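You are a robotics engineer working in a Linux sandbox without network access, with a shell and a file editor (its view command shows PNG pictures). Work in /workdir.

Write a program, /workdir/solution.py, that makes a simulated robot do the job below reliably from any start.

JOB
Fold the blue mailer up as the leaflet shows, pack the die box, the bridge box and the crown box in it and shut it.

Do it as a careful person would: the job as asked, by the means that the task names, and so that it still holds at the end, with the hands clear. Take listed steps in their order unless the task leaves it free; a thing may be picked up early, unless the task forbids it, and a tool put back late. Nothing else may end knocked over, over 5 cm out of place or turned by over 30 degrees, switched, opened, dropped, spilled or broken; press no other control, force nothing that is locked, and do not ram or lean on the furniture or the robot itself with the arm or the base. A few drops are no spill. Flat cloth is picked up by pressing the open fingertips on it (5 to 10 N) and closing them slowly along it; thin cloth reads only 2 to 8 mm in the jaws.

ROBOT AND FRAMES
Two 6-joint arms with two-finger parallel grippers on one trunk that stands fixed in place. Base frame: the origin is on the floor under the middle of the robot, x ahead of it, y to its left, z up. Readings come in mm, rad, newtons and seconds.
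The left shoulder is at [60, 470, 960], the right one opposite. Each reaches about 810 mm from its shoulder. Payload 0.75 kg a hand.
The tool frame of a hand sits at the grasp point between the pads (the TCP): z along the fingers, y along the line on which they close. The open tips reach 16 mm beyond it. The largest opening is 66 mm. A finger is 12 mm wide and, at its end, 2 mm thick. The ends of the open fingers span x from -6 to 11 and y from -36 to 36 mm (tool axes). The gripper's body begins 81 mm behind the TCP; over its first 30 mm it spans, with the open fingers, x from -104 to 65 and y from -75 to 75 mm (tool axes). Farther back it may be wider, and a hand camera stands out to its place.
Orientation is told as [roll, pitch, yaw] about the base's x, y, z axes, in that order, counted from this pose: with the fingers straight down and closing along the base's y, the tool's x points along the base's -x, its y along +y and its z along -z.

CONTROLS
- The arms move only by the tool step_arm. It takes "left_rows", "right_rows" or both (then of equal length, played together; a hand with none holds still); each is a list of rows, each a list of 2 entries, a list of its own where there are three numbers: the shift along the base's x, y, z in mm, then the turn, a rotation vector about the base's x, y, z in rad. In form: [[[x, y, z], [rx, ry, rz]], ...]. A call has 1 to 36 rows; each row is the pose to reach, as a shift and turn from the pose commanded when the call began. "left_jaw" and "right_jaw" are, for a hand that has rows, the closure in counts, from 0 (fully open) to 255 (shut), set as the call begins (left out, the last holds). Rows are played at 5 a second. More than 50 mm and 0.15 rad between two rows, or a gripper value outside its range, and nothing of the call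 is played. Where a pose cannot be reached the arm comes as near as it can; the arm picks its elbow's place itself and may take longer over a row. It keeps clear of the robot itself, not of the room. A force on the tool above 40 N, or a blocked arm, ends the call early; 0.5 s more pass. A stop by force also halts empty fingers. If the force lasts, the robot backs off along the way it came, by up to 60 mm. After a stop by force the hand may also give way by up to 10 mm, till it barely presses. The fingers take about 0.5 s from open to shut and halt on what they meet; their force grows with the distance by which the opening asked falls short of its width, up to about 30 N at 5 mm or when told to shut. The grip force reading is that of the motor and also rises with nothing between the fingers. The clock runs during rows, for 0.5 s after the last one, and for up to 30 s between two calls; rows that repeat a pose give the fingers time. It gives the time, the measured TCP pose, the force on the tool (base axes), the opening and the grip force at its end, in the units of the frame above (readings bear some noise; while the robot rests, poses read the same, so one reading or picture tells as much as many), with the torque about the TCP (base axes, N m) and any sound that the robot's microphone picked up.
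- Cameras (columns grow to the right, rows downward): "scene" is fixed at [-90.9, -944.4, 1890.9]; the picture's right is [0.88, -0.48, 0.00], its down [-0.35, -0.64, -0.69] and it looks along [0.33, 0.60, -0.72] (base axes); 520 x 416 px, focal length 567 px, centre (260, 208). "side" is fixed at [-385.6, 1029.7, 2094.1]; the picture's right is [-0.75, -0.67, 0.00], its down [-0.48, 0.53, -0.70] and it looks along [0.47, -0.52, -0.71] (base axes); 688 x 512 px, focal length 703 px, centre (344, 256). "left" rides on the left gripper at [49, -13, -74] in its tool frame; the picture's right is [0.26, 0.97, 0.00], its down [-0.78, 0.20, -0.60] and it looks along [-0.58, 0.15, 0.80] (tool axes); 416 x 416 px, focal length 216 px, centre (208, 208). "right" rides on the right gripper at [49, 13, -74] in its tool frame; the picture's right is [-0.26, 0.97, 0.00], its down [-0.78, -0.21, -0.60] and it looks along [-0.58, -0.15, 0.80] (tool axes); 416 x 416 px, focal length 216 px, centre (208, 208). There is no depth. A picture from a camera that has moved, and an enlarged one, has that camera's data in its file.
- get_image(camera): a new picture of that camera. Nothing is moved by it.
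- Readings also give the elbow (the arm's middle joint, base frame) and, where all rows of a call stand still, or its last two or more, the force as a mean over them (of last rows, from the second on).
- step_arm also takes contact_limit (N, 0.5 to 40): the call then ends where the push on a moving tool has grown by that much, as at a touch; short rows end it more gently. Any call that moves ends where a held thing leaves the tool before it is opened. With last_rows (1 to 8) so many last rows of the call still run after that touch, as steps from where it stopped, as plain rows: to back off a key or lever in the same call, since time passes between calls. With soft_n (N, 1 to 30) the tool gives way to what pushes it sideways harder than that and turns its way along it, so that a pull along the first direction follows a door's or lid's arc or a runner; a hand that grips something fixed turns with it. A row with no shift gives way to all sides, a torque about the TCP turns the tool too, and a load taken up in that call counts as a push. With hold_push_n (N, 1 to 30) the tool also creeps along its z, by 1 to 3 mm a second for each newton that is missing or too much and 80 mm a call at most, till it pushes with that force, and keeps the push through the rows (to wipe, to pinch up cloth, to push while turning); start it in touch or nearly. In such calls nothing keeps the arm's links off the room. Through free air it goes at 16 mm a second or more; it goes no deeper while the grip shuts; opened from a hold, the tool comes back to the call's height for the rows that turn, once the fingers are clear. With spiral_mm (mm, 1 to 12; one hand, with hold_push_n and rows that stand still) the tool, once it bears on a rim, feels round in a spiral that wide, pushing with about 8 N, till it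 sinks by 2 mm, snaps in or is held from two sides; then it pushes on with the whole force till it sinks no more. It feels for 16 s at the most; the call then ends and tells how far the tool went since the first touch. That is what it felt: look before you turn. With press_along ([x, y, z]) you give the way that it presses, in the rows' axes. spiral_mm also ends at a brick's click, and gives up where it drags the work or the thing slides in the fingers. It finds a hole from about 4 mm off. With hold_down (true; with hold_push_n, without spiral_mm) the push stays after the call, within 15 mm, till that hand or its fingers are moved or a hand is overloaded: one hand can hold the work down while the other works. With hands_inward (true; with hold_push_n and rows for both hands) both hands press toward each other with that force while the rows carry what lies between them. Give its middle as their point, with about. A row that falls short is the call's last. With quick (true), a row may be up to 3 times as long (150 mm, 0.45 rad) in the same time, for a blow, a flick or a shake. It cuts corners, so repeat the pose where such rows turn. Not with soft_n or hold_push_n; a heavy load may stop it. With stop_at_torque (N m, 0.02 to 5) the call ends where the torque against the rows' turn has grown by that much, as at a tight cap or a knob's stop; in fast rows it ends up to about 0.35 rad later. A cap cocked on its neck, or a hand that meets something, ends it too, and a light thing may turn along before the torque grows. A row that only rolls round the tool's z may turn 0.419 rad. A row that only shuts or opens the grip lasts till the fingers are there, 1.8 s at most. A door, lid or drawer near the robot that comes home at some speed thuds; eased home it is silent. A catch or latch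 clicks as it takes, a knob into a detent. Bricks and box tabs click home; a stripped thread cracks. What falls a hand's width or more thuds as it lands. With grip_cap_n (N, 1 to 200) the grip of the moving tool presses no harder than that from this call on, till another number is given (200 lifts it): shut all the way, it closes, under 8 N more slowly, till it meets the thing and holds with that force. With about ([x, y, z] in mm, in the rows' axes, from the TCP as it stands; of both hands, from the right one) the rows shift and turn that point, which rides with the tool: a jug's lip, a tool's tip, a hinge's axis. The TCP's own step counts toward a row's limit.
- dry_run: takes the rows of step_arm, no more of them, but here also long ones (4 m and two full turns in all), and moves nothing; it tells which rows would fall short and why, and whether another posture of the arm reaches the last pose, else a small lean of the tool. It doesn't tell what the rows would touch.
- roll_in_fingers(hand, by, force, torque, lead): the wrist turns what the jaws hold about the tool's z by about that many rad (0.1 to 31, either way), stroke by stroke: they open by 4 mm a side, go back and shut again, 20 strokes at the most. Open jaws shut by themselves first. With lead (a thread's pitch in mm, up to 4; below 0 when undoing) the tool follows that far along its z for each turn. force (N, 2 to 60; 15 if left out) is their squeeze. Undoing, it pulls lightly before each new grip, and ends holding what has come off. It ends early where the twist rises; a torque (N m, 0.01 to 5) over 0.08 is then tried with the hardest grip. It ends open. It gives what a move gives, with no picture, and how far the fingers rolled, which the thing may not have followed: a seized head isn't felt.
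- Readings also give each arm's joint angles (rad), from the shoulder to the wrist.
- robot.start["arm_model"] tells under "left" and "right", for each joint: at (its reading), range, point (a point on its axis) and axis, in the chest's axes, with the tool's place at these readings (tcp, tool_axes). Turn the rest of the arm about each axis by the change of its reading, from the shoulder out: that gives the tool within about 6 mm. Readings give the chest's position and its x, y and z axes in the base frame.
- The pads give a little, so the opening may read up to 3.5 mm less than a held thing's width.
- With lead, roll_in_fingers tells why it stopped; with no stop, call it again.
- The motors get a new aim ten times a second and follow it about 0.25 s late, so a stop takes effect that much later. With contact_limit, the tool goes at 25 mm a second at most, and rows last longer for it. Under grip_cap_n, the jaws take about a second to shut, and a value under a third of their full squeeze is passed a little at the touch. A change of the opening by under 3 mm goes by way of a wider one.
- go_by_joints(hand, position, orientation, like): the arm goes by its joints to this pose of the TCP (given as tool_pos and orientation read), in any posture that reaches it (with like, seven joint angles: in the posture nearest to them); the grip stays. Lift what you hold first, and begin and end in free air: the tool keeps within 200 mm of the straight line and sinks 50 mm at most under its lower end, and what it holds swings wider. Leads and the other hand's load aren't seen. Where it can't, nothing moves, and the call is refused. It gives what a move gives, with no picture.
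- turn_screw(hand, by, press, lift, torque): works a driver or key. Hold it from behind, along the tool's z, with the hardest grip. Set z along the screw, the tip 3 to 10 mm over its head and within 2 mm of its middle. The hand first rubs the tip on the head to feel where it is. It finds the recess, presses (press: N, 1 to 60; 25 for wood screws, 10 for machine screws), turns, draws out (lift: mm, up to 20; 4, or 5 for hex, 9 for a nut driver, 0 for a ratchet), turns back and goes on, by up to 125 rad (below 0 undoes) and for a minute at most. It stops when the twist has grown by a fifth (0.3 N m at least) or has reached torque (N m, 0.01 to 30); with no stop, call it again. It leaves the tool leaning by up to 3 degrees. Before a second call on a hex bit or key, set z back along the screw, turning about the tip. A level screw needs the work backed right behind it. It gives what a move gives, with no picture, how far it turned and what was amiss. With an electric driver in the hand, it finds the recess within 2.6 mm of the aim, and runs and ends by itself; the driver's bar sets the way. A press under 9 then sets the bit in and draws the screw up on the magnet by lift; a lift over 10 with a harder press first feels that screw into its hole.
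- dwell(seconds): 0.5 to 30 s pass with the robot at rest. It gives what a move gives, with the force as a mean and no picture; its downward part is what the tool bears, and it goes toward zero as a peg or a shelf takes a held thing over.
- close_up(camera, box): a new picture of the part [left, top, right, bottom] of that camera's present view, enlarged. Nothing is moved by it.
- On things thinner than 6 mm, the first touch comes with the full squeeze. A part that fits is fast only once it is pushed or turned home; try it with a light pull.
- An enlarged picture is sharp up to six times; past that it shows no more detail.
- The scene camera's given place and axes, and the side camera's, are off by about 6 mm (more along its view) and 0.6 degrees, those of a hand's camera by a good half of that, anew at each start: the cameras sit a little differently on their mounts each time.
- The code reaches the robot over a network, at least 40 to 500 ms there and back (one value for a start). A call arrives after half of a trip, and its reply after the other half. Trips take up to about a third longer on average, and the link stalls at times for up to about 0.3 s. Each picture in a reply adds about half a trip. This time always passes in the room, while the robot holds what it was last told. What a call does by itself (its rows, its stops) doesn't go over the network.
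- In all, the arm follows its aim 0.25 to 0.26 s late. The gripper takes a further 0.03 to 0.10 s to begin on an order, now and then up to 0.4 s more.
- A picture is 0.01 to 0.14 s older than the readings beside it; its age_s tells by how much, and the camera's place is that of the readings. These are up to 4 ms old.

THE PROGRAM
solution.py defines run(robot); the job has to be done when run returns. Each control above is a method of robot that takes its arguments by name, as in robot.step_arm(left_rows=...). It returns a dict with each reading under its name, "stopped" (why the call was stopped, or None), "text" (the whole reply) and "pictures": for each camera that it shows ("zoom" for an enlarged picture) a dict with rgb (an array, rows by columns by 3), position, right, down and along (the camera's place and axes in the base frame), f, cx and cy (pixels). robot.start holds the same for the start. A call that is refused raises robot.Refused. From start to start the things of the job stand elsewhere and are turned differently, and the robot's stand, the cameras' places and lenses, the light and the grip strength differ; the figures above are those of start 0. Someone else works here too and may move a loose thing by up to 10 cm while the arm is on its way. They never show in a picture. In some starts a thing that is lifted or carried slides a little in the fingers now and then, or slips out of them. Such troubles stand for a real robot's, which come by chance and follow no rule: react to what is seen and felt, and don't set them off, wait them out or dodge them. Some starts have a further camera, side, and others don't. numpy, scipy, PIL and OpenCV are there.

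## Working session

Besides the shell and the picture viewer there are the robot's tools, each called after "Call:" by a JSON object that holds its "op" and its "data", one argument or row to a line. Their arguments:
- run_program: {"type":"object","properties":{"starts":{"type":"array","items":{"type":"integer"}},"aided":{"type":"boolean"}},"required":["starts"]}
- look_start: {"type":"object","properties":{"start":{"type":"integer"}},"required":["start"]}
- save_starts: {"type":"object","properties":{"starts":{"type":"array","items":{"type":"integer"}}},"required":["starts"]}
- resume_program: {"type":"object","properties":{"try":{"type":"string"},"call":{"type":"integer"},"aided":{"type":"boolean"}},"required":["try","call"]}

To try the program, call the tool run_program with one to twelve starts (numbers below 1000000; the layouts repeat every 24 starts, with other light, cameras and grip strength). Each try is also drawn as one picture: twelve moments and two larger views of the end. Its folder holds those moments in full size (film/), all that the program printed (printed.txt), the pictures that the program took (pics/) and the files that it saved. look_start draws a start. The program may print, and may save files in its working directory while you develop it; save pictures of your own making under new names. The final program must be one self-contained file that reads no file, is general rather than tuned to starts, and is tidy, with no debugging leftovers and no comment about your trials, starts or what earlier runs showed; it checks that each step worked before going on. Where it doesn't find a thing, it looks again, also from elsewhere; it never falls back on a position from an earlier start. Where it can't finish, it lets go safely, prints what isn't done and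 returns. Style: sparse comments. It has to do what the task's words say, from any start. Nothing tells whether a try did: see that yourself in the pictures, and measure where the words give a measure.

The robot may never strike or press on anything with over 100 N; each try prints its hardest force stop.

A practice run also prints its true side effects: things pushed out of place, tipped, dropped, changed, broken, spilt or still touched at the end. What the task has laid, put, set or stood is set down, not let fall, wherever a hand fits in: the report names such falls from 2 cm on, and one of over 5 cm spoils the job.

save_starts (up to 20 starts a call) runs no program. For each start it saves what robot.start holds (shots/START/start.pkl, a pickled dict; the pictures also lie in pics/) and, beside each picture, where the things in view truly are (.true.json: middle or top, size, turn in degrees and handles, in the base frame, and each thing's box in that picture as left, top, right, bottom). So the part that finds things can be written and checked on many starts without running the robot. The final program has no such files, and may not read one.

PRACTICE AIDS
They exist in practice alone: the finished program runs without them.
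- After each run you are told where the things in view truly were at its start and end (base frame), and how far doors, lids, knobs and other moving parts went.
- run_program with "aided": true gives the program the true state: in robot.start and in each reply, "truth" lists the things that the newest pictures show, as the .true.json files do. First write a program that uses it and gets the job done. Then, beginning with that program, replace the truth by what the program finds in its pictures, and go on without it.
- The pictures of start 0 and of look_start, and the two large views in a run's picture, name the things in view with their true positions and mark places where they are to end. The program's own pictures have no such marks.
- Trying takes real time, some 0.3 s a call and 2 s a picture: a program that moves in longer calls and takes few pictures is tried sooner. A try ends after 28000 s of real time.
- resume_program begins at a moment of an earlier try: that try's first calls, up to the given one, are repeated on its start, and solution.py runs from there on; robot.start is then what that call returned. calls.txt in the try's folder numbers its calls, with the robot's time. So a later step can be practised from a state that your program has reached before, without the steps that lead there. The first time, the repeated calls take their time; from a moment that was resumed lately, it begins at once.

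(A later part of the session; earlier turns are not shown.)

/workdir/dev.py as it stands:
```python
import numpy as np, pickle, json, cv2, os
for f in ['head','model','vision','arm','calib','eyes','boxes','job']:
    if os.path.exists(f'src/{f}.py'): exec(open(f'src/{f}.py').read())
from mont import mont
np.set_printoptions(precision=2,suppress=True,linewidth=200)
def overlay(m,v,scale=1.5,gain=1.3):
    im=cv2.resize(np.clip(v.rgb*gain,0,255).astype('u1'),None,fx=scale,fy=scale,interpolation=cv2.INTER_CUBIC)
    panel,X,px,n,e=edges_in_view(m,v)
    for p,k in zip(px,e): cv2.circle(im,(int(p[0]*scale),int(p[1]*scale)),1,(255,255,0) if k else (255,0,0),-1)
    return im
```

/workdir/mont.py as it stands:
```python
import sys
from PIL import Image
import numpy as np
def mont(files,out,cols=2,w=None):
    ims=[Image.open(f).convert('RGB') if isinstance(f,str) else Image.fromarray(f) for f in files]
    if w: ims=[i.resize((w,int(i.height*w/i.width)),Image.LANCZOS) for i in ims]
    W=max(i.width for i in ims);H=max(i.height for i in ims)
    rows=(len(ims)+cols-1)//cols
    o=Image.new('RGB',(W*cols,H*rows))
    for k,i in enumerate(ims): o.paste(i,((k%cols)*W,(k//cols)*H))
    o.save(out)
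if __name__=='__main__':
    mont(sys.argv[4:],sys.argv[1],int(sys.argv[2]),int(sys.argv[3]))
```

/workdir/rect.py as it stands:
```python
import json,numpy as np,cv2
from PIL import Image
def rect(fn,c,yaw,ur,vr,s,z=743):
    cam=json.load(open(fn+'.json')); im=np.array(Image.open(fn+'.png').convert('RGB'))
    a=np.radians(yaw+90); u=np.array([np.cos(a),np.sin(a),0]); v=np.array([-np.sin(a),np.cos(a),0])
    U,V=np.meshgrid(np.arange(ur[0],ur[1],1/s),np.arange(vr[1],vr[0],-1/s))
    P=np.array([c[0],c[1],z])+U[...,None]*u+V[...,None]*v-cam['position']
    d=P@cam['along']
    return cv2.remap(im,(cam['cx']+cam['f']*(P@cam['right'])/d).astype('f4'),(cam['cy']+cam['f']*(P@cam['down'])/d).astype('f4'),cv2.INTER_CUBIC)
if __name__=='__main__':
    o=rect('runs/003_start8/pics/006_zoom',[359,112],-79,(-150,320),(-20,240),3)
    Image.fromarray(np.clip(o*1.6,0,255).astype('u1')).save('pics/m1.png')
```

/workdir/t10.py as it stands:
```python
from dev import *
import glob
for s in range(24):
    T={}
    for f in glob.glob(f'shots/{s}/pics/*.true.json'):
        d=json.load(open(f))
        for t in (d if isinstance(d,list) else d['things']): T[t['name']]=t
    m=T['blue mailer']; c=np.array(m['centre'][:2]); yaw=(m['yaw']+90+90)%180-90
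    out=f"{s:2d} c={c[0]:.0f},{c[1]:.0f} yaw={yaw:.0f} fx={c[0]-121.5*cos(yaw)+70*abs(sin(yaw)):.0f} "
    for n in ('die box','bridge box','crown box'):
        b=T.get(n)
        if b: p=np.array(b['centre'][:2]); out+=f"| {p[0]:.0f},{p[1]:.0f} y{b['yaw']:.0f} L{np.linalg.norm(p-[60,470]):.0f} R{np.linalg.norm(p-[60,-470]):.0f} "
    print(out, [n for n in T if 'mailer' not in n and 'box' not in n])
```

```bash
cd /workdir; cat src/eyes.py src/job.py src/x_dev.py
```

```text
# ---------------------------------------------------------------- looking
GAZE = unit([-0.4, 0, 0.92])
EYE = np.array([46.0, 0, -90])


def bearing(vector):
    return np.degrees(np.arctan2(vector[1], vector[0]))


class Watcher(Body):
    """The robot with its cameras and what it knows of the mailer."""

    def __init__(self, robot):
        super().__init__(robot)
        self.fixed = {name: View(picture) for name, picture in robot.start['pictures'].items()
                      if name in ('scene', 'side')}
        self.trusted = set()
        self.mailer = Mailer(380, 200, 0)

    def hand_view(self, arm):
        picture = self.call('get_image', camera=arm.name)['pictures'][arm.name]
        view = View(picture)
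        view.place = arm.camera(picture)
        p, R = arm.tool(arm.q + arm.offset)
        cp, cR = mounted(view.place, arm.mount)
        view.p, view.R = p + R @ cp, R @ cR
        view.cov = np.diag([0.7] * 3 + [0.003] * 3) ** 2
        return view

    def fixed_view(self, name, centre=None, radius=None):
        """A fixed camera's picture, whole or enlarged round a point."""
        known = self.fixed[name]
        if centre is None:
            view = View(self.call('get_image', camera=name)['pictures'][name])
        else:
            px, c = known.project(centre)
            size = np.array([known.width, known.height])
            half = min(radius * known.f / c[2] / known.height, 0.5) * size
            px = np.clip(px, half, size - half)
            box = [int(k) for k in (*(px - half), *(px + half))]
            view = View(self.call('close_up', camera=name, box=box)['pictures']['zoom'])
        view.p, view.R = known.p.copy(), known.R.copy()
        view.cov = np.diag([1.0] * 3 + [0.0005] * 3) ** 2
        return view

    def viewpoint(self, arm, R, target, distance):
        """A pose with these axes from which the hand's camera sees the target, drawn back till it is in reach."""
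        p = target - R @ (EYE + GAZE * distance)
        while arm.joints(p, R)[2] < 0.55:
            p = p + 10 * unit(arm.shoulder + [150, 0, -50] - p)
        return p, R

    def park(self, *arms):
        self.move({arm: [self.parking(arm)] for arm in arms})

    def parking(self, arm):
        return np.array([350, 70 + 480 * arm.side, 930.0]), pointing(-70 * arm.side)

    def find_blank(self):
        for arm in self.arms:
            self.jump(arm, *self.parking(arm))
        self.move({arm: [arm.aim] for arm in self.arms}, jaws={arm: OPEN for arm in self.arms})
        for y in (None, 400, 250):
            if y:
                self.move({self.left: [((300, y, 1020), pointing(-40))]})
            for views in ([self.fixed_view(name) for name in self.fixed], [self.hand_view(self.left)]):
                self.mailer, score = locate(self.mailer, views, np.radians(np.arange(-180, 180, 6)))
                if score > 0.45:
                    return
        raise Trouble('the blank was not found')

    def align(self, view, shift, twist):
        """Corrects a poorly known camera by the flat blank; tells whether enough of that was seen."""
        m = self.mailer
        seen, _ = locate(m, [view], m.yaw + np.radians([-8, -4, 0, 4, 8]))
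        if np.linalg.norm(seen.p - m.p) < 130:
            spin = turn([0, 0, m.yaw - seen.yaw])
            view.p, view.R = m.p + spin @ (view.p - seen.p), spin @ view.R
        view.cov = np.diag([shift] * 3 + [twist] * 3) ** 2
        fit(m, [view], unsure(), reaches=(25, 20, 15, 12, 8, 5, 3, 2, 1.5, 1.5))
        return view.found.sum() > max(100, 0.45 * view.expected.sum())

    def calibrate(self):
        """Pictures of the flat blank from several poses tell where hands and cameras truly are."""
        poses = {self.left: [(-70, 90, 0), (-90, 55, -100), (-110, 75, 0), (-30, 70, 60), (0, 90, 0)],
                 self.right: [(70, 90, 0), (70, 58, 100), (90, 75, 20), (60, 60, -80), (40, 85, 0)]}
        for attempt in range(3):
            shots, views = [], {arm: [] for arm in self.arms}
            for k in range(5):
                self.move({arm: [self.viewpoint(arm, pointing(*poses[arm][k]),
                                                self.mailer.p + [40, 90 * arm.side, 0], 250 + 30 * attempt)]
                           for arm in self.arms}, rest=1)
                for arm in self.arms:
                    view = self.hand_view(arm)
                    views[arm].append(view)
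                    if self.align(view, 25, 0.06):
                        shots.append((arm, arm.q, view.place, view))
            fingers = {}
            for arm in self.arms:
                fingers[arm], arm.mount = finger_errors(views[arm], views[arm][0].place)
            misfit = adjust(self.arms, self.mailer, shots, fingers) if shots else []
            good = [shot[0] for shot, error in zip(shots, misfit) if error < 2]
            print('calibration misfit', np.round(misfit, 1))
            if min(good.count(arm) for arm in self.arms) >= 4:
                break
            self.find_blank()
        else:
            raise Trouble('the arms could not be calibrated')

    def calibrate_fixed(self):
        for name, known in self.fixed.items():
            view = self.fixed_view(name, self.mailer.at(70, 0, 0), 270)
            if self.align(view, 20, 0.02):
                known.p, known.R = view.p, view.R
                self.trusted.add(name)


# ---------------------------------------------------------------- reaching
def behind(p, R, push, width):
    """The hand's pose that puts the end of the rear finger, as seen along push, at p."""
    return p + R[:, 1] * np.sign(R[:, 1] @ push) * width / 2, R


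def sole(R):
    """How far a fingertip's lowest corner lies under its middle."""
    return (5 * abs(R[2, 0]) + 2.2 * abs(R[2, 1])) * UP


def leaning(push, back=(0,), aside=(0,)):
    """Tool axes that close along push, with their rank: leaning back and to the left by these angles, best first."""
    level = np.cross(UP, push)
    return [(abs(a - back[0]) + 0.3 * abs(b - aside[0]), turn(-np.radians(a) * level) @ turn(-np.radians(b) * push)
             @ pointing(bearing(push), 90, roll)) for a in back for b in aside for roll in (90, -90)]


def flatwise(heading, roll):
    """Tool axes, in a flat panel's axes, with the fingers on both its faces."""
    return pointing(heading, 0, 90 + roll)


ANY_SIDE = (0, 10, -10, 20, -20, 30, -30, 38, -38)


class Reacher(Watcher):
    things = np.zeros((0, 3))

    def other(self, arm):
        return self.right if arm is self.left else self.left

    def hindrance(self, arm, poses, width, touch=(), alone=False, margin=4, mailer=None):
        """What is in the way of these poses, if anything. The fingers may touch the panels named."""
        if arm.room(poses) < 0:
            return 'the joints'
        other = self.other(arm)
        others = hand_points(*other.aim, other.width)
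        mailer = mailer or self.mailer
        card, untouched = mailer.cloud(), mailer.cloud(touch)
        for p, R, *_ in poses:
            body = p + BODY @ R.T
            if body[:, 2].min() < TABLE + 8:
                return 'the table'
            open_hand = hand_points(p, R, OPEN)
            if ((open_hand[:, 0] < 205) & (open_hand[:, 2] < 848)).any():
                return 'the platform'
            if not alone and min(body_gap(others, p, R), finger_gap(others, p, R, width)) < 22:
                return 'the other hand'
            raised = untouched[untouched[:, 2] > TABLE + 5]
            if body_gap(card, p, R) < margin + 2 or finger_gap(raised, p, R, width) < margin:
                return 'the card'
            if min(body_gap(self.things, p, R), finger_gap(self.things, p, R, width)) < margin:
                return 'another thing'

    def facing(self, arm, path, options, width, **terms):
        """The best-ranked tool axes for which the poses path(axes) are clear."""
        now = arm.aim[1]
        for _, R in sorted(options, key=lambda option: option[0] + np.linalg.norm(rotvec(option[1] @ now.T))):
            if not self.hindrance(arm, path(R), width, **terms):
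                return R
        raise Trouble(f'the {arm.name} arm cannot get to {np.round(path(now)[0][0])}')

    def over(self, arm, p, R, height):
        p = np.r_[p[:2], max(p[2], TABLE + height)]
        while arm.joints(p, R)[2] < arm.LOW[2]:
            p = p + 5 * unit((arm.shoulder - p) * [1, 1, 0])
        return p, R

    def travel(self, arm, p, R, width):
        """Up, across by the lowest clear way, and down to the pose."""
        self.let_go(arm, 0)
        for height in (25, 50, 90, 130, 180, 250):
            ends = self.over(arm, *arm.aim, height), self.over(arm, p, R, height)
            a, b = (arm.joints(*end) for end in ends)
            way = [arm.between(a, b, t) for t in np.linspace(0, 1, 14)]
            if not self.hindrance(arm, way, max(width, arm.width), margin=10):
                break
        else:
            print('no clear way', self.hindrance(arm, way, max(width, arm.width), margin=10))
        if abs(width - arm.width) < 3:
            return self.move({arm: [*ends, (p, R)]})
        self.move({arm: [ends[0]]})
        self.move({arm: [ends[1], (p, R)]}, jaws={arm: width})

    def let_go(self, arm, rise=30):
        p, R = arm.aim
        if arm.force.any() or rise:
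            self.move({arm: [(p, R), (p + rise * UP, R)]})

    def stand_back(self, arm):
        R = pointing(-60 * arm.side, 75)
        self.travel(arm, np.r_[360, self.mailer.p[1] + 270 * arm.side, TABLE + 150], R, arm.width)

    def press(self, arm, p, R, force, width):
        p = p + sole(R)
        self.travel(arm, p + 8 * UP, R, width)
        self.move({arm: [(p, R), (p, R, -force * UP)]}, speed=40)

    def hold(self, arm, spots, work, force=21, width=14):
        """Presses both fingertips on one of these spots of the base, well clear of the points of the work."""
        def room(p, R):
            card, hand = (min(body_gap(points, p, R), finger_gap(points, p, R, width)) for points in work)
            return min(card + 22, hand, 35)

        if arm.force.any() and room(*arm.aim) > 28:
            return
        options = []
        for k, spot in enumerate(spots):
            p = self.mailer.at(*spot, CARD / 2)
            for aside in (-30, -15, 0, 15, 30):
                for dip in range(40, 91, 5):
                    R = pointing(bearing(p - arm.shoulder) + aside, dip)
                    options.append((6 * k + abs(aside) / 5 + abs(dip - 65) / 3 - 2 * room(p, R), p, R))
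        for _, p, R in sorted(options, key=lambda option: option[0]):
            if not self.hindrance(arm, [(p + sole(R), R)], width, alone=True):
                break
        else:
            raise Trouble('there is no place to hold the mailer')
        other = self.other(arm)
        if body_gap(hand_points(*other.aim, other.width), p + 40 * UP, R) < 70:
            self.stand_back(other)
        self.press(arm, p, R, force, width)


# ---------------------------------------------------------------- folding
class Folder(Reacher):
    def pinch(self, arm, p, R, width=30, away=40):
        """Comes in along the fingers and shuts them on card."""
        self.travel(arm, p - away * R[:, 2], R, width)
        self.move({arm: [(p, R)]}, speed=80)
        self.settle(arm, within=2)
        self.grip(arm, 0)

    def unpinch(self, arm, width=30, away=40):
        self.move({arm: [arm.aim]})
        self.grip(arm, width)
        p, R = arm.aim
        self.move({arm: [(p - away * R[:, 2], R)]}, speed=100)

    def by_ear(self, arm, states, skews=(30, 20, 40, 10, 0, -15, -30)):
        """Pinches the left back ear; gives the hand's poses for these states of the mailer."""
        ear = 'back_ear', 1

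        def path(grasp):
            return [(m.on(ear, 95, 115), m.frames()[0][INDEX[ear]] @ grasp) for m in [self.mailer] + states]

        options = [(5 * k + roll / 90, flatwise(-90 - skew, roll)) for k, skew in enumerate(skews) for roll in (0, 180)]
        for _, grasp in sorted(options, key=lambda option: option[0]):
            poses = path(grasp)
            why = arm.room(poses) < 0 or any(self.hindrance(arm, [pose], 10, [ear], mailer=m)
                                             for pose, m in zip(poses, [self.mailer] + states))
            if not why:
                self.pinch(arm, *poses[0])
                return poses[1:]
        raise Trouble('the back ear cannot be pinched')

    def shift(self, arm, x, y, yaw):
        """Slides the blank to this place by its ear."""
        m, states = self.mailer, []
        spin = (yaw - m.yaw + np.pi) % (2 * np.pi) - np.pi
        for t in (1 / 3, 2 / 3, 1):
            states.append(m.copy())
            states[-1].p, states[-1].R = m.p + t * np.r_[[x, y] - m.p[:2], 0], turn(t * spin * UP) @ m.R
        poses = self.by_ear(arm, states, (0, -15, 15, -30, 30))
        self.probe('pinched', arm, ('back_ear', 1), 0)
        self.move({arm: [(p + 2 * UP, R) for p, R in poses] + poses[-1:]}, speed=90)
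        m.p, m.R = states[-1].p, states[-1].R
        self.probe('moved', arm, ('back_ear', 1), 0)
        self.unpinch(arm)

    def arc(self, name, u, v, degrees, w=0.0):
        """Where a point of the flat blank would be with that panel's crease at this angle."""
        return self.mailer.folded({name: degrees}).on(name, u, v, w)

    def outward(self, name):
        return self.mailer.R @ np.cross(UP, AXIS[INDEX[name]])

    def family(self, name):
        return [n for n, moves in zip(NAMES, MOVES[:, INDEX[name]]) if moves]

    def swept(self, name, angles, poses, width):
        """Points that a fold and the hand that makes it pass through."""
        others = [n for n in NAMES if n not in self.family(name)]
        return (np.vstack([self.mailer.folded({name: a}).cloud(others)[::2] for a in angles]),
                np.vstack([hand_points(p, R, width) for p, R, *_ in poses]))

    def lift_edge(self, arm, name, u, v, back, spots, width=OPEN, force=6):
        """Presses one fingertip against a flat panel's edge and carries that up by friction."""
        out = self.outward(name)

        def at(R, angle, away=0.0, up=0.0):
            return behind(self.arc(name, u, v, angle) + sole(R) + away * out + up * UP, R, -out, width)

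        def path(R):
            return [at(R, 0, 8, -1), at(R, 30), at(R, 60)]

        R = self.facing(arm, path, leaning(-out, back, ANY_SIDE), width, touch=self.family(name), alone=True)
        self.hold(self.other(arm), spots, self.swept(name, (30, 60), path(R), width))
        push = unit((self.other(arm).p - self.mailer.at(u, v, 0)) * [1, 1, 0])
        self.travel(arm, *at(R, 0, 6, 7), width)
        self.settle(arm)
        self.move({arm: [(*at(R, 0, 6, -1.5), -2.5 * UP)]}, speed=30)
        self.probe('touch', arm, name, width)
        ramp = ((3, 0.15), (0, 0.3), (-2, 0.45), (-2, 0.45), (-1, 0.65), (0, 0.85), (0, 1))
        self.move({arm: [(*at(R, 0, away, -1.5), share * force * push - 2.5 * UP) for away, share in ramp]}, speed=30)
        self.probe('in', arm, name, width)
        self.move({arm: [(*at(R, 0, 0, -1), force * push - UP)] + [(*at(R, a), force * push) for a in (0, 3, 10)]}, speed=12)
        self.probe(10, arm, name, width)
        if (arm.p - arm.aim[0]) @ out < -12:
            return self.let_go(arm)
        for group in (((14, 1), (18, 1), (22, 1)), ((27, 1), (33, 0.9)), ((40, 0.8), (48, 0.6), (56, 0.4))):
            self.move({arm: [(*at(R, a), share * force * push) for a, share in group]}, speed=25)
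            self.probe(group[-1][0], arm, name, width)
        self.move({arm: [at(R, 58), at(R, 56, 12, 12), at(R, 56, 30, 12)]}, speed=60)

    def sweep(self, arm, name, u, v, back, spots, most=176, width=30, depth=14):
        """Pushes a raised panel over by its edge with one finger behind it, and lets it come back."""
        out = self.outward(name)
        hinge = self.mailer.on(name, *np.where(AXIS[INDEX[name]][:2], (u, v), PIVOT[INDEX[name]][:2]))
        start = max(3, self.mailer[name] - 12)

        def at(R, angle, away=0.0, up=0.0):
            along = unit(R[:, 2] - np.cross(UP, out) * (R[:, 2] @ np.cross(UP, out)))
            inward = unit(hinge - self.arc(name, u, v, angle))
            p = self.arc(name, u, v, angle, -CARD / 2) + depth * (along if along @ out > inward @ out else inward)
            p[2] = max(p[2], TABLE + 1.5)
            return behind(p + sole(R) + away * out + up * UP, R, -out, width)

        def path(R):
            return [at(R, start, 8), at(R, 60), at(R, 110), at(R, most)]

        R = self.facing(arm, path, leaning(-out, back, ANY_SIDE), width, touch=self.family(name), alone=True)
        self.hold(self.other(arm), spots, self.swept(name, (50, 90, 130, most), path(R), width))
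        self.travel(arm, *at(R, start, 8), width)
        for group in ((start, start + 6, start + 14, 45), (55, 70, 85, 100), (115, 130, 145), (160, most, most)):
            self.move({arm: [at(R, a) for a in group]}, speed=70)
            self.probe(group[-1], arm, name, width)
        self.move({arm: [at(R, a) for a in (160, 140, 120, 100, 80)] + [at(R, 75, 5, 35)]}, speed=80)
import pickle
from PIL import Image
np.set_printoptions(precision=1, suppress=True, linewidth=200)
class Dev:
    n = 0
    calls = 0
    def call(self, control, **a):
        r = super().call(control, **a)
        self.calls += 1
        if 'truth' in r: self.now = {t['name']: t for t in r['truth']}
        if 't' in r: self.t = r['t']
        if 'left_tool_pos' in r: self.last = r
        if r.get('stopped') or 'click' in r.get('text', '') or 'thud' in r.get('text', '') or 'sound' in r:
            print('   !!', r.get('stopped'), r.get('sound'), [l for l in r['text'].split('\n') if 'click' in l or 'thud' in l][:2])
        return r
    def facing(self, arm, path, options, width, **k):
        try: R = super().facing(arm, path, options, width, **k)
        except Trouble:
            print('      ', [(np.round(R[:, 2] @ self.mailer.R, 1).tolist(), self.hindrance(arm, path(R), width, **k)) for c, R in sorted(options, key=lambda o: o[0])[:40:3]])
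            raise
        print(f'     {arm.name} z{np.round(R[:, 2] @ self.mailer.R, 2).tolist()} x{R[:, 0] @ self.mailer.R}')
        return R
    def hold(self, arm, spots, work, **k):
        super().hold(arm, spots, work, **k); p, R = arm.aim
        print(f'     holder {arm.name} at{self.mailer.local(p)} z{np.round(R[:, 2] @ self.mailer.R, 2).tolist()} room {[round(min(body_gap(w, p, R), finger_gap(w, p, R, 14))) for w in work]}')
    probing = True
    def probe(self, tag, arm, name, width):
        if not self.probing: return
        self.call('get_image', camera=arm.name); R = arm.R; m = self.mailer
        y = R[:, 1] * np.sign(R[:, 1] @ -self.outward(name)); now = getattr(self, 'now', {})
        print(f" {tag} tip{m.local(arm.p - width / 2 * y - sole(R))} e{(arm.p - arm.aim[0]) @ m.R} a={now.get(self.true_name(name), {}).get('now')} c{now.get('blue mailer', {}).get('centre')} w{arm.width}")
    def show(self, tag='', *arms):
        print(f'{tag} #{self.calls} t{self.t:.0f}', *[f"{a.name[0]} at{self.mailer.local(a.p)} e{(a.p - a.aim[0]) @ self.mailer.R} F{np.round(np.array(self.last[a.name + '_ft_force']) @ self.mailer.R)} w{a.width}" for a in arms or self.arms])
    def ang(self, tag='', thr=0.9):
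        now = getattr(self, 'now', {})
        m = now.get('blue mailer', {})
        ab = lambda n: ''.join(w[0] for w in n.split()[2:]) + ('' if len(n.split()) > 3 else n.split()[-1][1:])
        print('  ', tag, m.get('centre'), m.get('yaw'), m.get('tilt'), ' '.join(f"{ab(n)}={t['now']:.0f}" for n, t in sorted(now.items()) if 'now' in t and abs(t['now']) > thr))
    def snap(self, tag, centre=None, radius=200, cams=None):
        for name in cams or self.fixed:
            v = self.fixed_view(name, self.mailer.at(20, 0, 50) if centre is None else centre, radius) if name in self.fixed else self.hand_view(getattr(self, name))
            self.keep(v.rgb, f'{tag}_{name}')
            self.ang(tag + ' ' + name)
    def keep(self, rgb, name):
        Image.fromarray(rgb).save(f'z{self.n:02d}_{name}.png'); self.n += 1
    def store(self, tag):
        self.snapshots = getattr(self, 'snapshots', {})
        for v in self.fixed.values():
            for k in ('rgb', 'blue', 'tint', 'dark'): v.__dict__.pop(k, None)
        d = {k: v for k, v in self.__dict__.items() if k not in ('robot', 'snapshots', 'arms', 'left', 'right', 'fixed', 'mailer', 'last', 'now')}
        d.update(_arms=[a.__dict__ for a in self.arms], _fixed={k: v.__dict__ for k, v in self.fixed.items()}, _mailer=self.mailer.__dict__)
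        pickle.dump(d, open(f'state_{tag}.pkl', 'wb'))
        print(f'== state {tag} after call {self.calls}, t {self.t:.0f}')
    def restore(self, robot, blob):
        import base64, zlib
        d = pickle.loads(zlib.decompress(base64.b64decode(blob)))
        def make(cls, dd):
            o = cls.__new__(cls); o.__dict__.update(dd); return o
        self.left, self.right = self.arms = [make(Arm, a) for a in d.pop('_arms')]
        self.fixed = {k: make(View, v) for k, v in d.pop('_fixed').items()}
        self.mailer = make(Mailer, d.pop('_mailer'))
        self.__dict__.update(d); self.robot = robot; self.last = robot.start
        return self
    TRUE = {'front': 'front wall', 'back': 'back wall', 'lid': 'lid', 'tuck': 'tuck flap', 'front_ear': 'front ear', 'back_ear': 'back ear', 'wing': 'lid wing', 'outer': 'outer wall', 'top': 'wall top', 'inner': 'inner wall'}
    def true_name(self, n):
        return 'blue mailer ' + (self.TRUE[n] if isinstance(n, str) else ('left ' if n[1] > 0 else 'right ') + self.TRUE[n[0]])
    def peek(self, tag, centre=None, radius=220, hands=None, save=True, expect=None):
        m = self.mailer; T = {}; views = {}
        for name in list(self.fixed) + [a.name for a in (self.arms if hands is None else hands)]:
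            views[name] = self.fixed_view(name, m.at(30, 0, 50) if centre is None else centre, radius) if name in self.fixed else self.hand_view(getattr(self, name))
            T.update(self.now)
        self.now = T; before = m.copy()
        for n in NAMES[1:]:
            t = T.get(self.true_name(n))
            if t: m[n] = t['now']
        t = T.get('blue mailer')
        if t:
            if not hasattr(self, 'bias'): self.bias = (m.p - t['centre'], m.yaw - np.radians(t['yaw']))
            m.p, m.R = np.r_[(t['centre'] + self.bias[0])[:2], 741.5], turn([0, 0, np.radians(t['yaw']) + self.bias[1]])
        if save:
            pickle.dump(dict(tag=tag, truth=T, before=before.__dict__, mailer=m.copy().__dict__, arms=[(a.q, a.offset, a.width) for a in self.arms],
                             views={k: {j: x for j, x in v.__dict__.items() if j not in ('blue', 'tint', 'dark')} for k, v in views.items()}), open(f'v{self.n:02d}_{tag}.pkl', 'wb'))
            H = 416
            self.keep(np.hstack([cv2.resize(v.rgb, (v.width * H // v.height, H)) for v in views.values()]), tag)
        fit(m, list(views.values()), unsure(1.5, 0.7, creases=0.5), reaches=(4, 3, 2, 1.5))
        self.ang(tag); self.T = T
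```

```bash
cd /workdir; cat top.py | head -40; cat mock.py; cat mk.py; python t10.py
```

```text
import json,numpy as np,cv2
from rect import rect
from mont import mont
ims=[]
for s in range(24):
    best=None
    cs={c:json.load(open(f'shots/{s}/pics/000_{c}.json')) for c in ['scene','side']}
    a=rect(f'shots/{s}/pics/000_scene',[0,0],-90,(150,850),(-400,650),0.33,z=741)
    b=rect(f'shots/{s}/pics/000_side',[0,0],-90,(150,850),(-400,650),0.33,z=741)
    o=np.where((a.astype(int).sum(2)/np.percentile(a.sum(2),90)>b.astype(int).sum(2)/np.percentile(b.sum(2),90)*0.7)[...,None],a,b)
    o=np.ascontiguousarray(np.rot90(np.clip(o*1.4,0,255).astype('u1')))
    cv2.putText(o,str(s),(5,20),0,0.6,(255,255,0),2)
    cv2.circle(o,(int(650*.33),int((850-350)*.33)),2,(255,0,0),-1)
    ims.append(o)
mont(ims,'pics/m1.png',4)
# kinematic mock: python mock.py  -> runs solution.py with a perfect robot; reports limits, keep-outs, hand clearances
import numpy as np, pickle, sys, os, io, contextlib
src=open('solution.py').read(); G={'__name__':'sol'}; exec(compile(src,'solution.py','exec'),G)
from scipy.spatial.transform import Rotation
turn=G['turn']; TD=G['TOOL_DOWN']
def hand_points(w):
    P=[]
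    for s in (1,-1):
        for z in (0,10,20,35,50,68):
            for x in (-1,0,1):
                for y in (w/2+.1*z, w/2+2.2+.43*z): P.append((x*(5+.345*z),s*y,-z))
    for y in np.linspace(-78,78,7):
        for x in (-22,22):
            for z in (97,127): P.append((x,y,-z))
    for y in (-20,20):
        for z in (82,110): P.append((62,y,-z))
        for z in (116,161):
            for x in (-58,-108): P.append((x,y,-z))
    for z in (160,200,240):
        for x in (-30,30):
            for y in (-30,30): P.append((x,y,-z))
    return np.array(P,float)
class Mock:
    class Refused(Exception): pass
    def __init__(s): s.start=pickle.load(open('shots/22/start.pkl','rb')); s.t=0; s.b=None; s.cmd={}; s.w={'left':66,'right':66}; s.said=set()
    def warn(s,k,m):
        key=(k,s.b.calls)
        if key not in s.said: s.said.add(key); print('   MOCK call',s.b.calls+1,m)
    def q(s,arm,pose):
        return arm.joints(pose[0]+pose[1]@G['TIP'],pose[1])+arm.offset
    def check(s):
        pts={}
        for a in s.b.arms:
            q=a.goal if a.force.any() else s.q(a,s.cmd.get(a.name,a.sent)); p,R=a.pose(q); pts[a]=P=p+hand_points(s.w[a.name])@R.T
            if (q<a.LOW-.04).any() or (q>a.HIGH+.04).any(): s.warn('lim'+a.name,f'{a.name} joint limit {q.round(2)}')
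            pr,Rr=a.tool(q); Pr=pr+(hand_points(66)+G['TIP'])@Rr.T
            if ((Pr[:,0]<205)&(Pr[:,2]<848)).any(): s.warn('plat'+a.name,f'{a.name} platform {p.round()}')
            n=len(hand_points(0))-(7*4+12+12)
            if P[n:,2].min()<742: s.warn('tab'+a.name,f'{a.name} body on table {P[n:,2].min():.0f}')
            m=s.b.mailer; Rs,ps=m.frames()
            for i,name in enumerate(G['NAMES']):
                l=(P[n:]-ps[i])@Rs[i]
                if ((abs(l[:,2])<5)&G['_inside'](i,l[:,:2],5)).any(): s.warn('hit'+a.name+str(name),f'{a.name} body near {name}')
        d=np.linalg.norm(pts[s.b.left][:,None]-pts[s.b.right],axis=2).min()
        if d<22: s.warn('hands',f'hands {d:.0f} apart')
    def reply(s):
        r={'stopped':None,'text':'','t':s.t}
        for a in s.b.arms:
            q=s.q(a,s.cmd.get(a.name,a.sent)) if s.raw.get(a.name) else a.goal; k=-a.side; p,R=a.tool(q)
            r.update({a.name+'_joint angles':np.insert(q*[k,1,1,k,1,k],2,0),a.name+'_grip_width':s.w[a.name],a.name+'_tool_pos':p,a.name+'_orientation':Rotation.from_matrix(R@TD).as_euler('xyz'),a.name+'_ft_force':np.zeros(3),a.name+'_ft_torque':np.zeros(3),a.name+'_grasp_force':0})
        return r
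    def step_arm(s,**k):
        s.raw={}; base={a.name:a.sent for a in s.b.arms}
        for n in s.w:
            if n+'_jaw' in k: s.w[n]=float(np.interp(k[n+'_jaw'],[0,40,80,160,200,240,255],[66,56,45,25,14,4,0]))
        for i in range(max(len(k.get(n+'_rows',[])) for n in s.w)):
            for n in s.w:
                if n+'_rows' in k: d,r=k[n+'_rows'][i]; s.cmd[n]=(base[n][0]+d,turn(r)@base[n][1])
            s.check(); s.t+=.2
        s.t+=.8; return s.reply()
    def go_by_joints(s,hand,position,orientation,like):
        s.cmd[hand]=(np.array(position),Rotation.from_euler('xyz',orientation).as_matrix()@TD); s.raw={hand:1}; s.t+=3; return s.reply()
    def get_image(s,camera): return {}
    def dwell(s,seconds): s.raw={}; s.t+=seconds; return s.reply()
robot=Mock()
restore=G['Dev'].restore
def r2(self,rb,blob):
    restore(self,rb,blob); robot.b=self; robot.w={a.name:a.width for a in self.arms}; return self
G['Dev'].restore=r2
def peek(self,tag,*a,expect=None,**k):
    for n,v in (expect or {}).items(): self.mailer[n]=v
    print('  peek',tag,'t',round(robot.t))
G['Dev'].probing=False; G['Dev'].peek=peek; G['Dev'].store=lambda *a:None; G['Dev'].snap=lambda *a,**k:None
G['run'](robot)
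import sys,base64,zlib,os
# mk.py exp [state.pkl] : builds solution.py for an experiment
parts=[p for p in ['head','model','vision','arm','calib','eyes','boxes','job'] if os.path.exists(f'src/{p}.py')]
s=''.join(open(f'src/{p}.py').read().rstrip('\n')+'\n\n\n' for p in parts+['x_dev',sys.argv[1]])
if len(sys.argv)>2: s+='BLOB = %r\n'%base64.b64encode(zlib.compress(open(sys.argv[2],'rb').read())).decode()
else: s+='BLOB = None\n'
open('solution.py','w').write(s); compile(s,'s','exec')
 0 c=394,269 yaw=11 fx=288 | 529,-16 y-60 L675 R653 | 452,-51 y-66 L652 R574 | 379,-84 y-72 L639 R501  []
 1 c=328,133 yaw=8 fx=217 | 509,-193 y163 L801 R528 | 542,-114 y157 L757 R599 | 573,-40 y151 L723 R669  []
 2 c=359,93 yaw=-28 fx=285 | 530,-238 y-118 L850 R524 | 460,-191 y-124 L773 R488 | 393,-147 y-130 L701 R464  []
 3 c=399,325 yaw=24 fx=316 | 606,-81 y-102 L776 R670 | 525,-55 y-108 L701 R623 | 449,-31 y-114 L634 R587  []
 4 c=378,133 yaw=19 fx=286 | 531,-130 y-53 L763 R581 | 458,-174 y-59 L757 R496 | 390,-216 y-65 L761 R416  ['dispatch board']
 5 c=389,149 yaw=9 fx=280 | 626,-119 y-50 L817 R666 | 556,-167 y-56 L807 R581 | 490,-212 y-62 L806 R501  []
 6 c=414,211 yaw=23 fx=330 | 568,-33 y41 L715 R670 | 616,-103 y34 L798 R666 | 661,-169 y28 L877 R672  []
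 7 c=403,244 yaw=-14 fx=302 | 592,-89 y-93 L772 R654 | 508,-76 y-99 L706 R597 | 429,-64 y-105 L649 R549  ['dispatch board']
 8 c=359,112 yaw=11 fx=253 | 586,-234 y-56 L879 R577 | 511,-273 y-63 L869 R492 | 440,-310 y-69 L868 R412  []
 9 c=364,79 yaw=26 fx=285 | 528,-155 y-58 L781 R564 | 452,-193 y-64 L770 R480 | 380,-228 y-70 L768 R401  []
10 c=367,187 yaw=5 fx=252 | 488,-231 y112 L821 R490 | 570,-207 y106 L848 R574 | 647,-185 y100 L880 R653  ['dispatch board']
11 c=357,98 yaw=-18 fx=263 | 601,-196 y-76 L858 R606 | 516,-207 y-83 L816 R526 | 437,-217 y-89 L784 R454  []
12 c=376,167 yaw=-39 fx=326 | 616,-217 y-98 L884 R611 | 534,-197 y-104 L818 R547 | 456,-178 y-110 L759 R492  ['dispatch board']
13 c=358,154 yaw=19 fx=266 | 534,-37 y20 L694 R642 | 555,-119 y14 L769 R607 | 574,-197 y8 L842 R582  ['dispatch board']
14 c=378,189 yaw=-9 fx=269 | 393,-116 y88 L674 R486 | 478,-128 y81 L730 R540 | 557,-139 y75 L786 R597  ['dispatch board']
15 c=378,190 yaw=2 fx=259 | 286,-123 y85 L635 R414 | 370,-139 y79 L683 R453 | 448,-154 y73 L735 R500  ['dispatch board']
16 c=342,73 yaw=-12 fx=238 | 645,-190 y-90 L882 R649 | 560,-182 y-96 L822 R577 | 480,-174 y-102 L769 R514  ['dispatch board']
17 c=410,302 yaw=-21 fx=322 | 439,-157 y96 L733 R492 | 524,-156 y90 L779 R560 | 604,-155 y84 L829 R629  []
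18 c=397,198 yaw=22 fx=311 | 341,-181 y91 L709 R403 | 426,-188 y84 L753 R462 | 506,-196 y78 L802 R523  ['dispatch board']
19 c=337,310 yaw=24 fx=254 | 512,-88 y-116 L718 R592 | 440,-42 y-123 L638 R572 | 373,1 y-129 L564 R566  ['dispatch board']
20 c=372,223 yaw=27 fx=296 | 488,-110 y-63 L721 R559 | 408,-140 y-69 L702 R480 | 334,-169 y-75 L695 R407  ['dispatch board']
21 c=340,311 yaw=-25 fx=259 | 536,-99 y-171 L742 R604 | 532,-14 y-178 L676 R656 | 528,66 y176 L618 R712  []
22 c=374,163 yaw=10 fx=267 | 587,-188 y-87 L843 R598 | 502,-183 y-94 L789 R527 | 422,-178 y-100 L742 R465  []
23 c=340,135 yaw=19 fx=248 | 330,-138 y87 L665 R428 | 413,-152 y80 L715 R475 | 492,-165 y74 L768 R529  ['dispatch board']
```

View /workdir/start0/pics/000_scene.png

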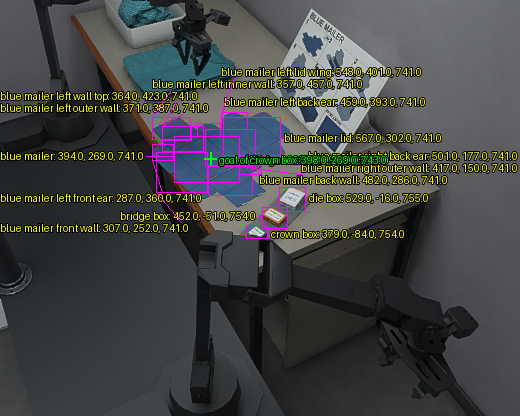

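```bash
cd /workdir; python top.py; python -c "
from PIL import Image; im=Image.open('pics/m1.png'); print(im.size)"
```

```text
(1388, 1386)
```

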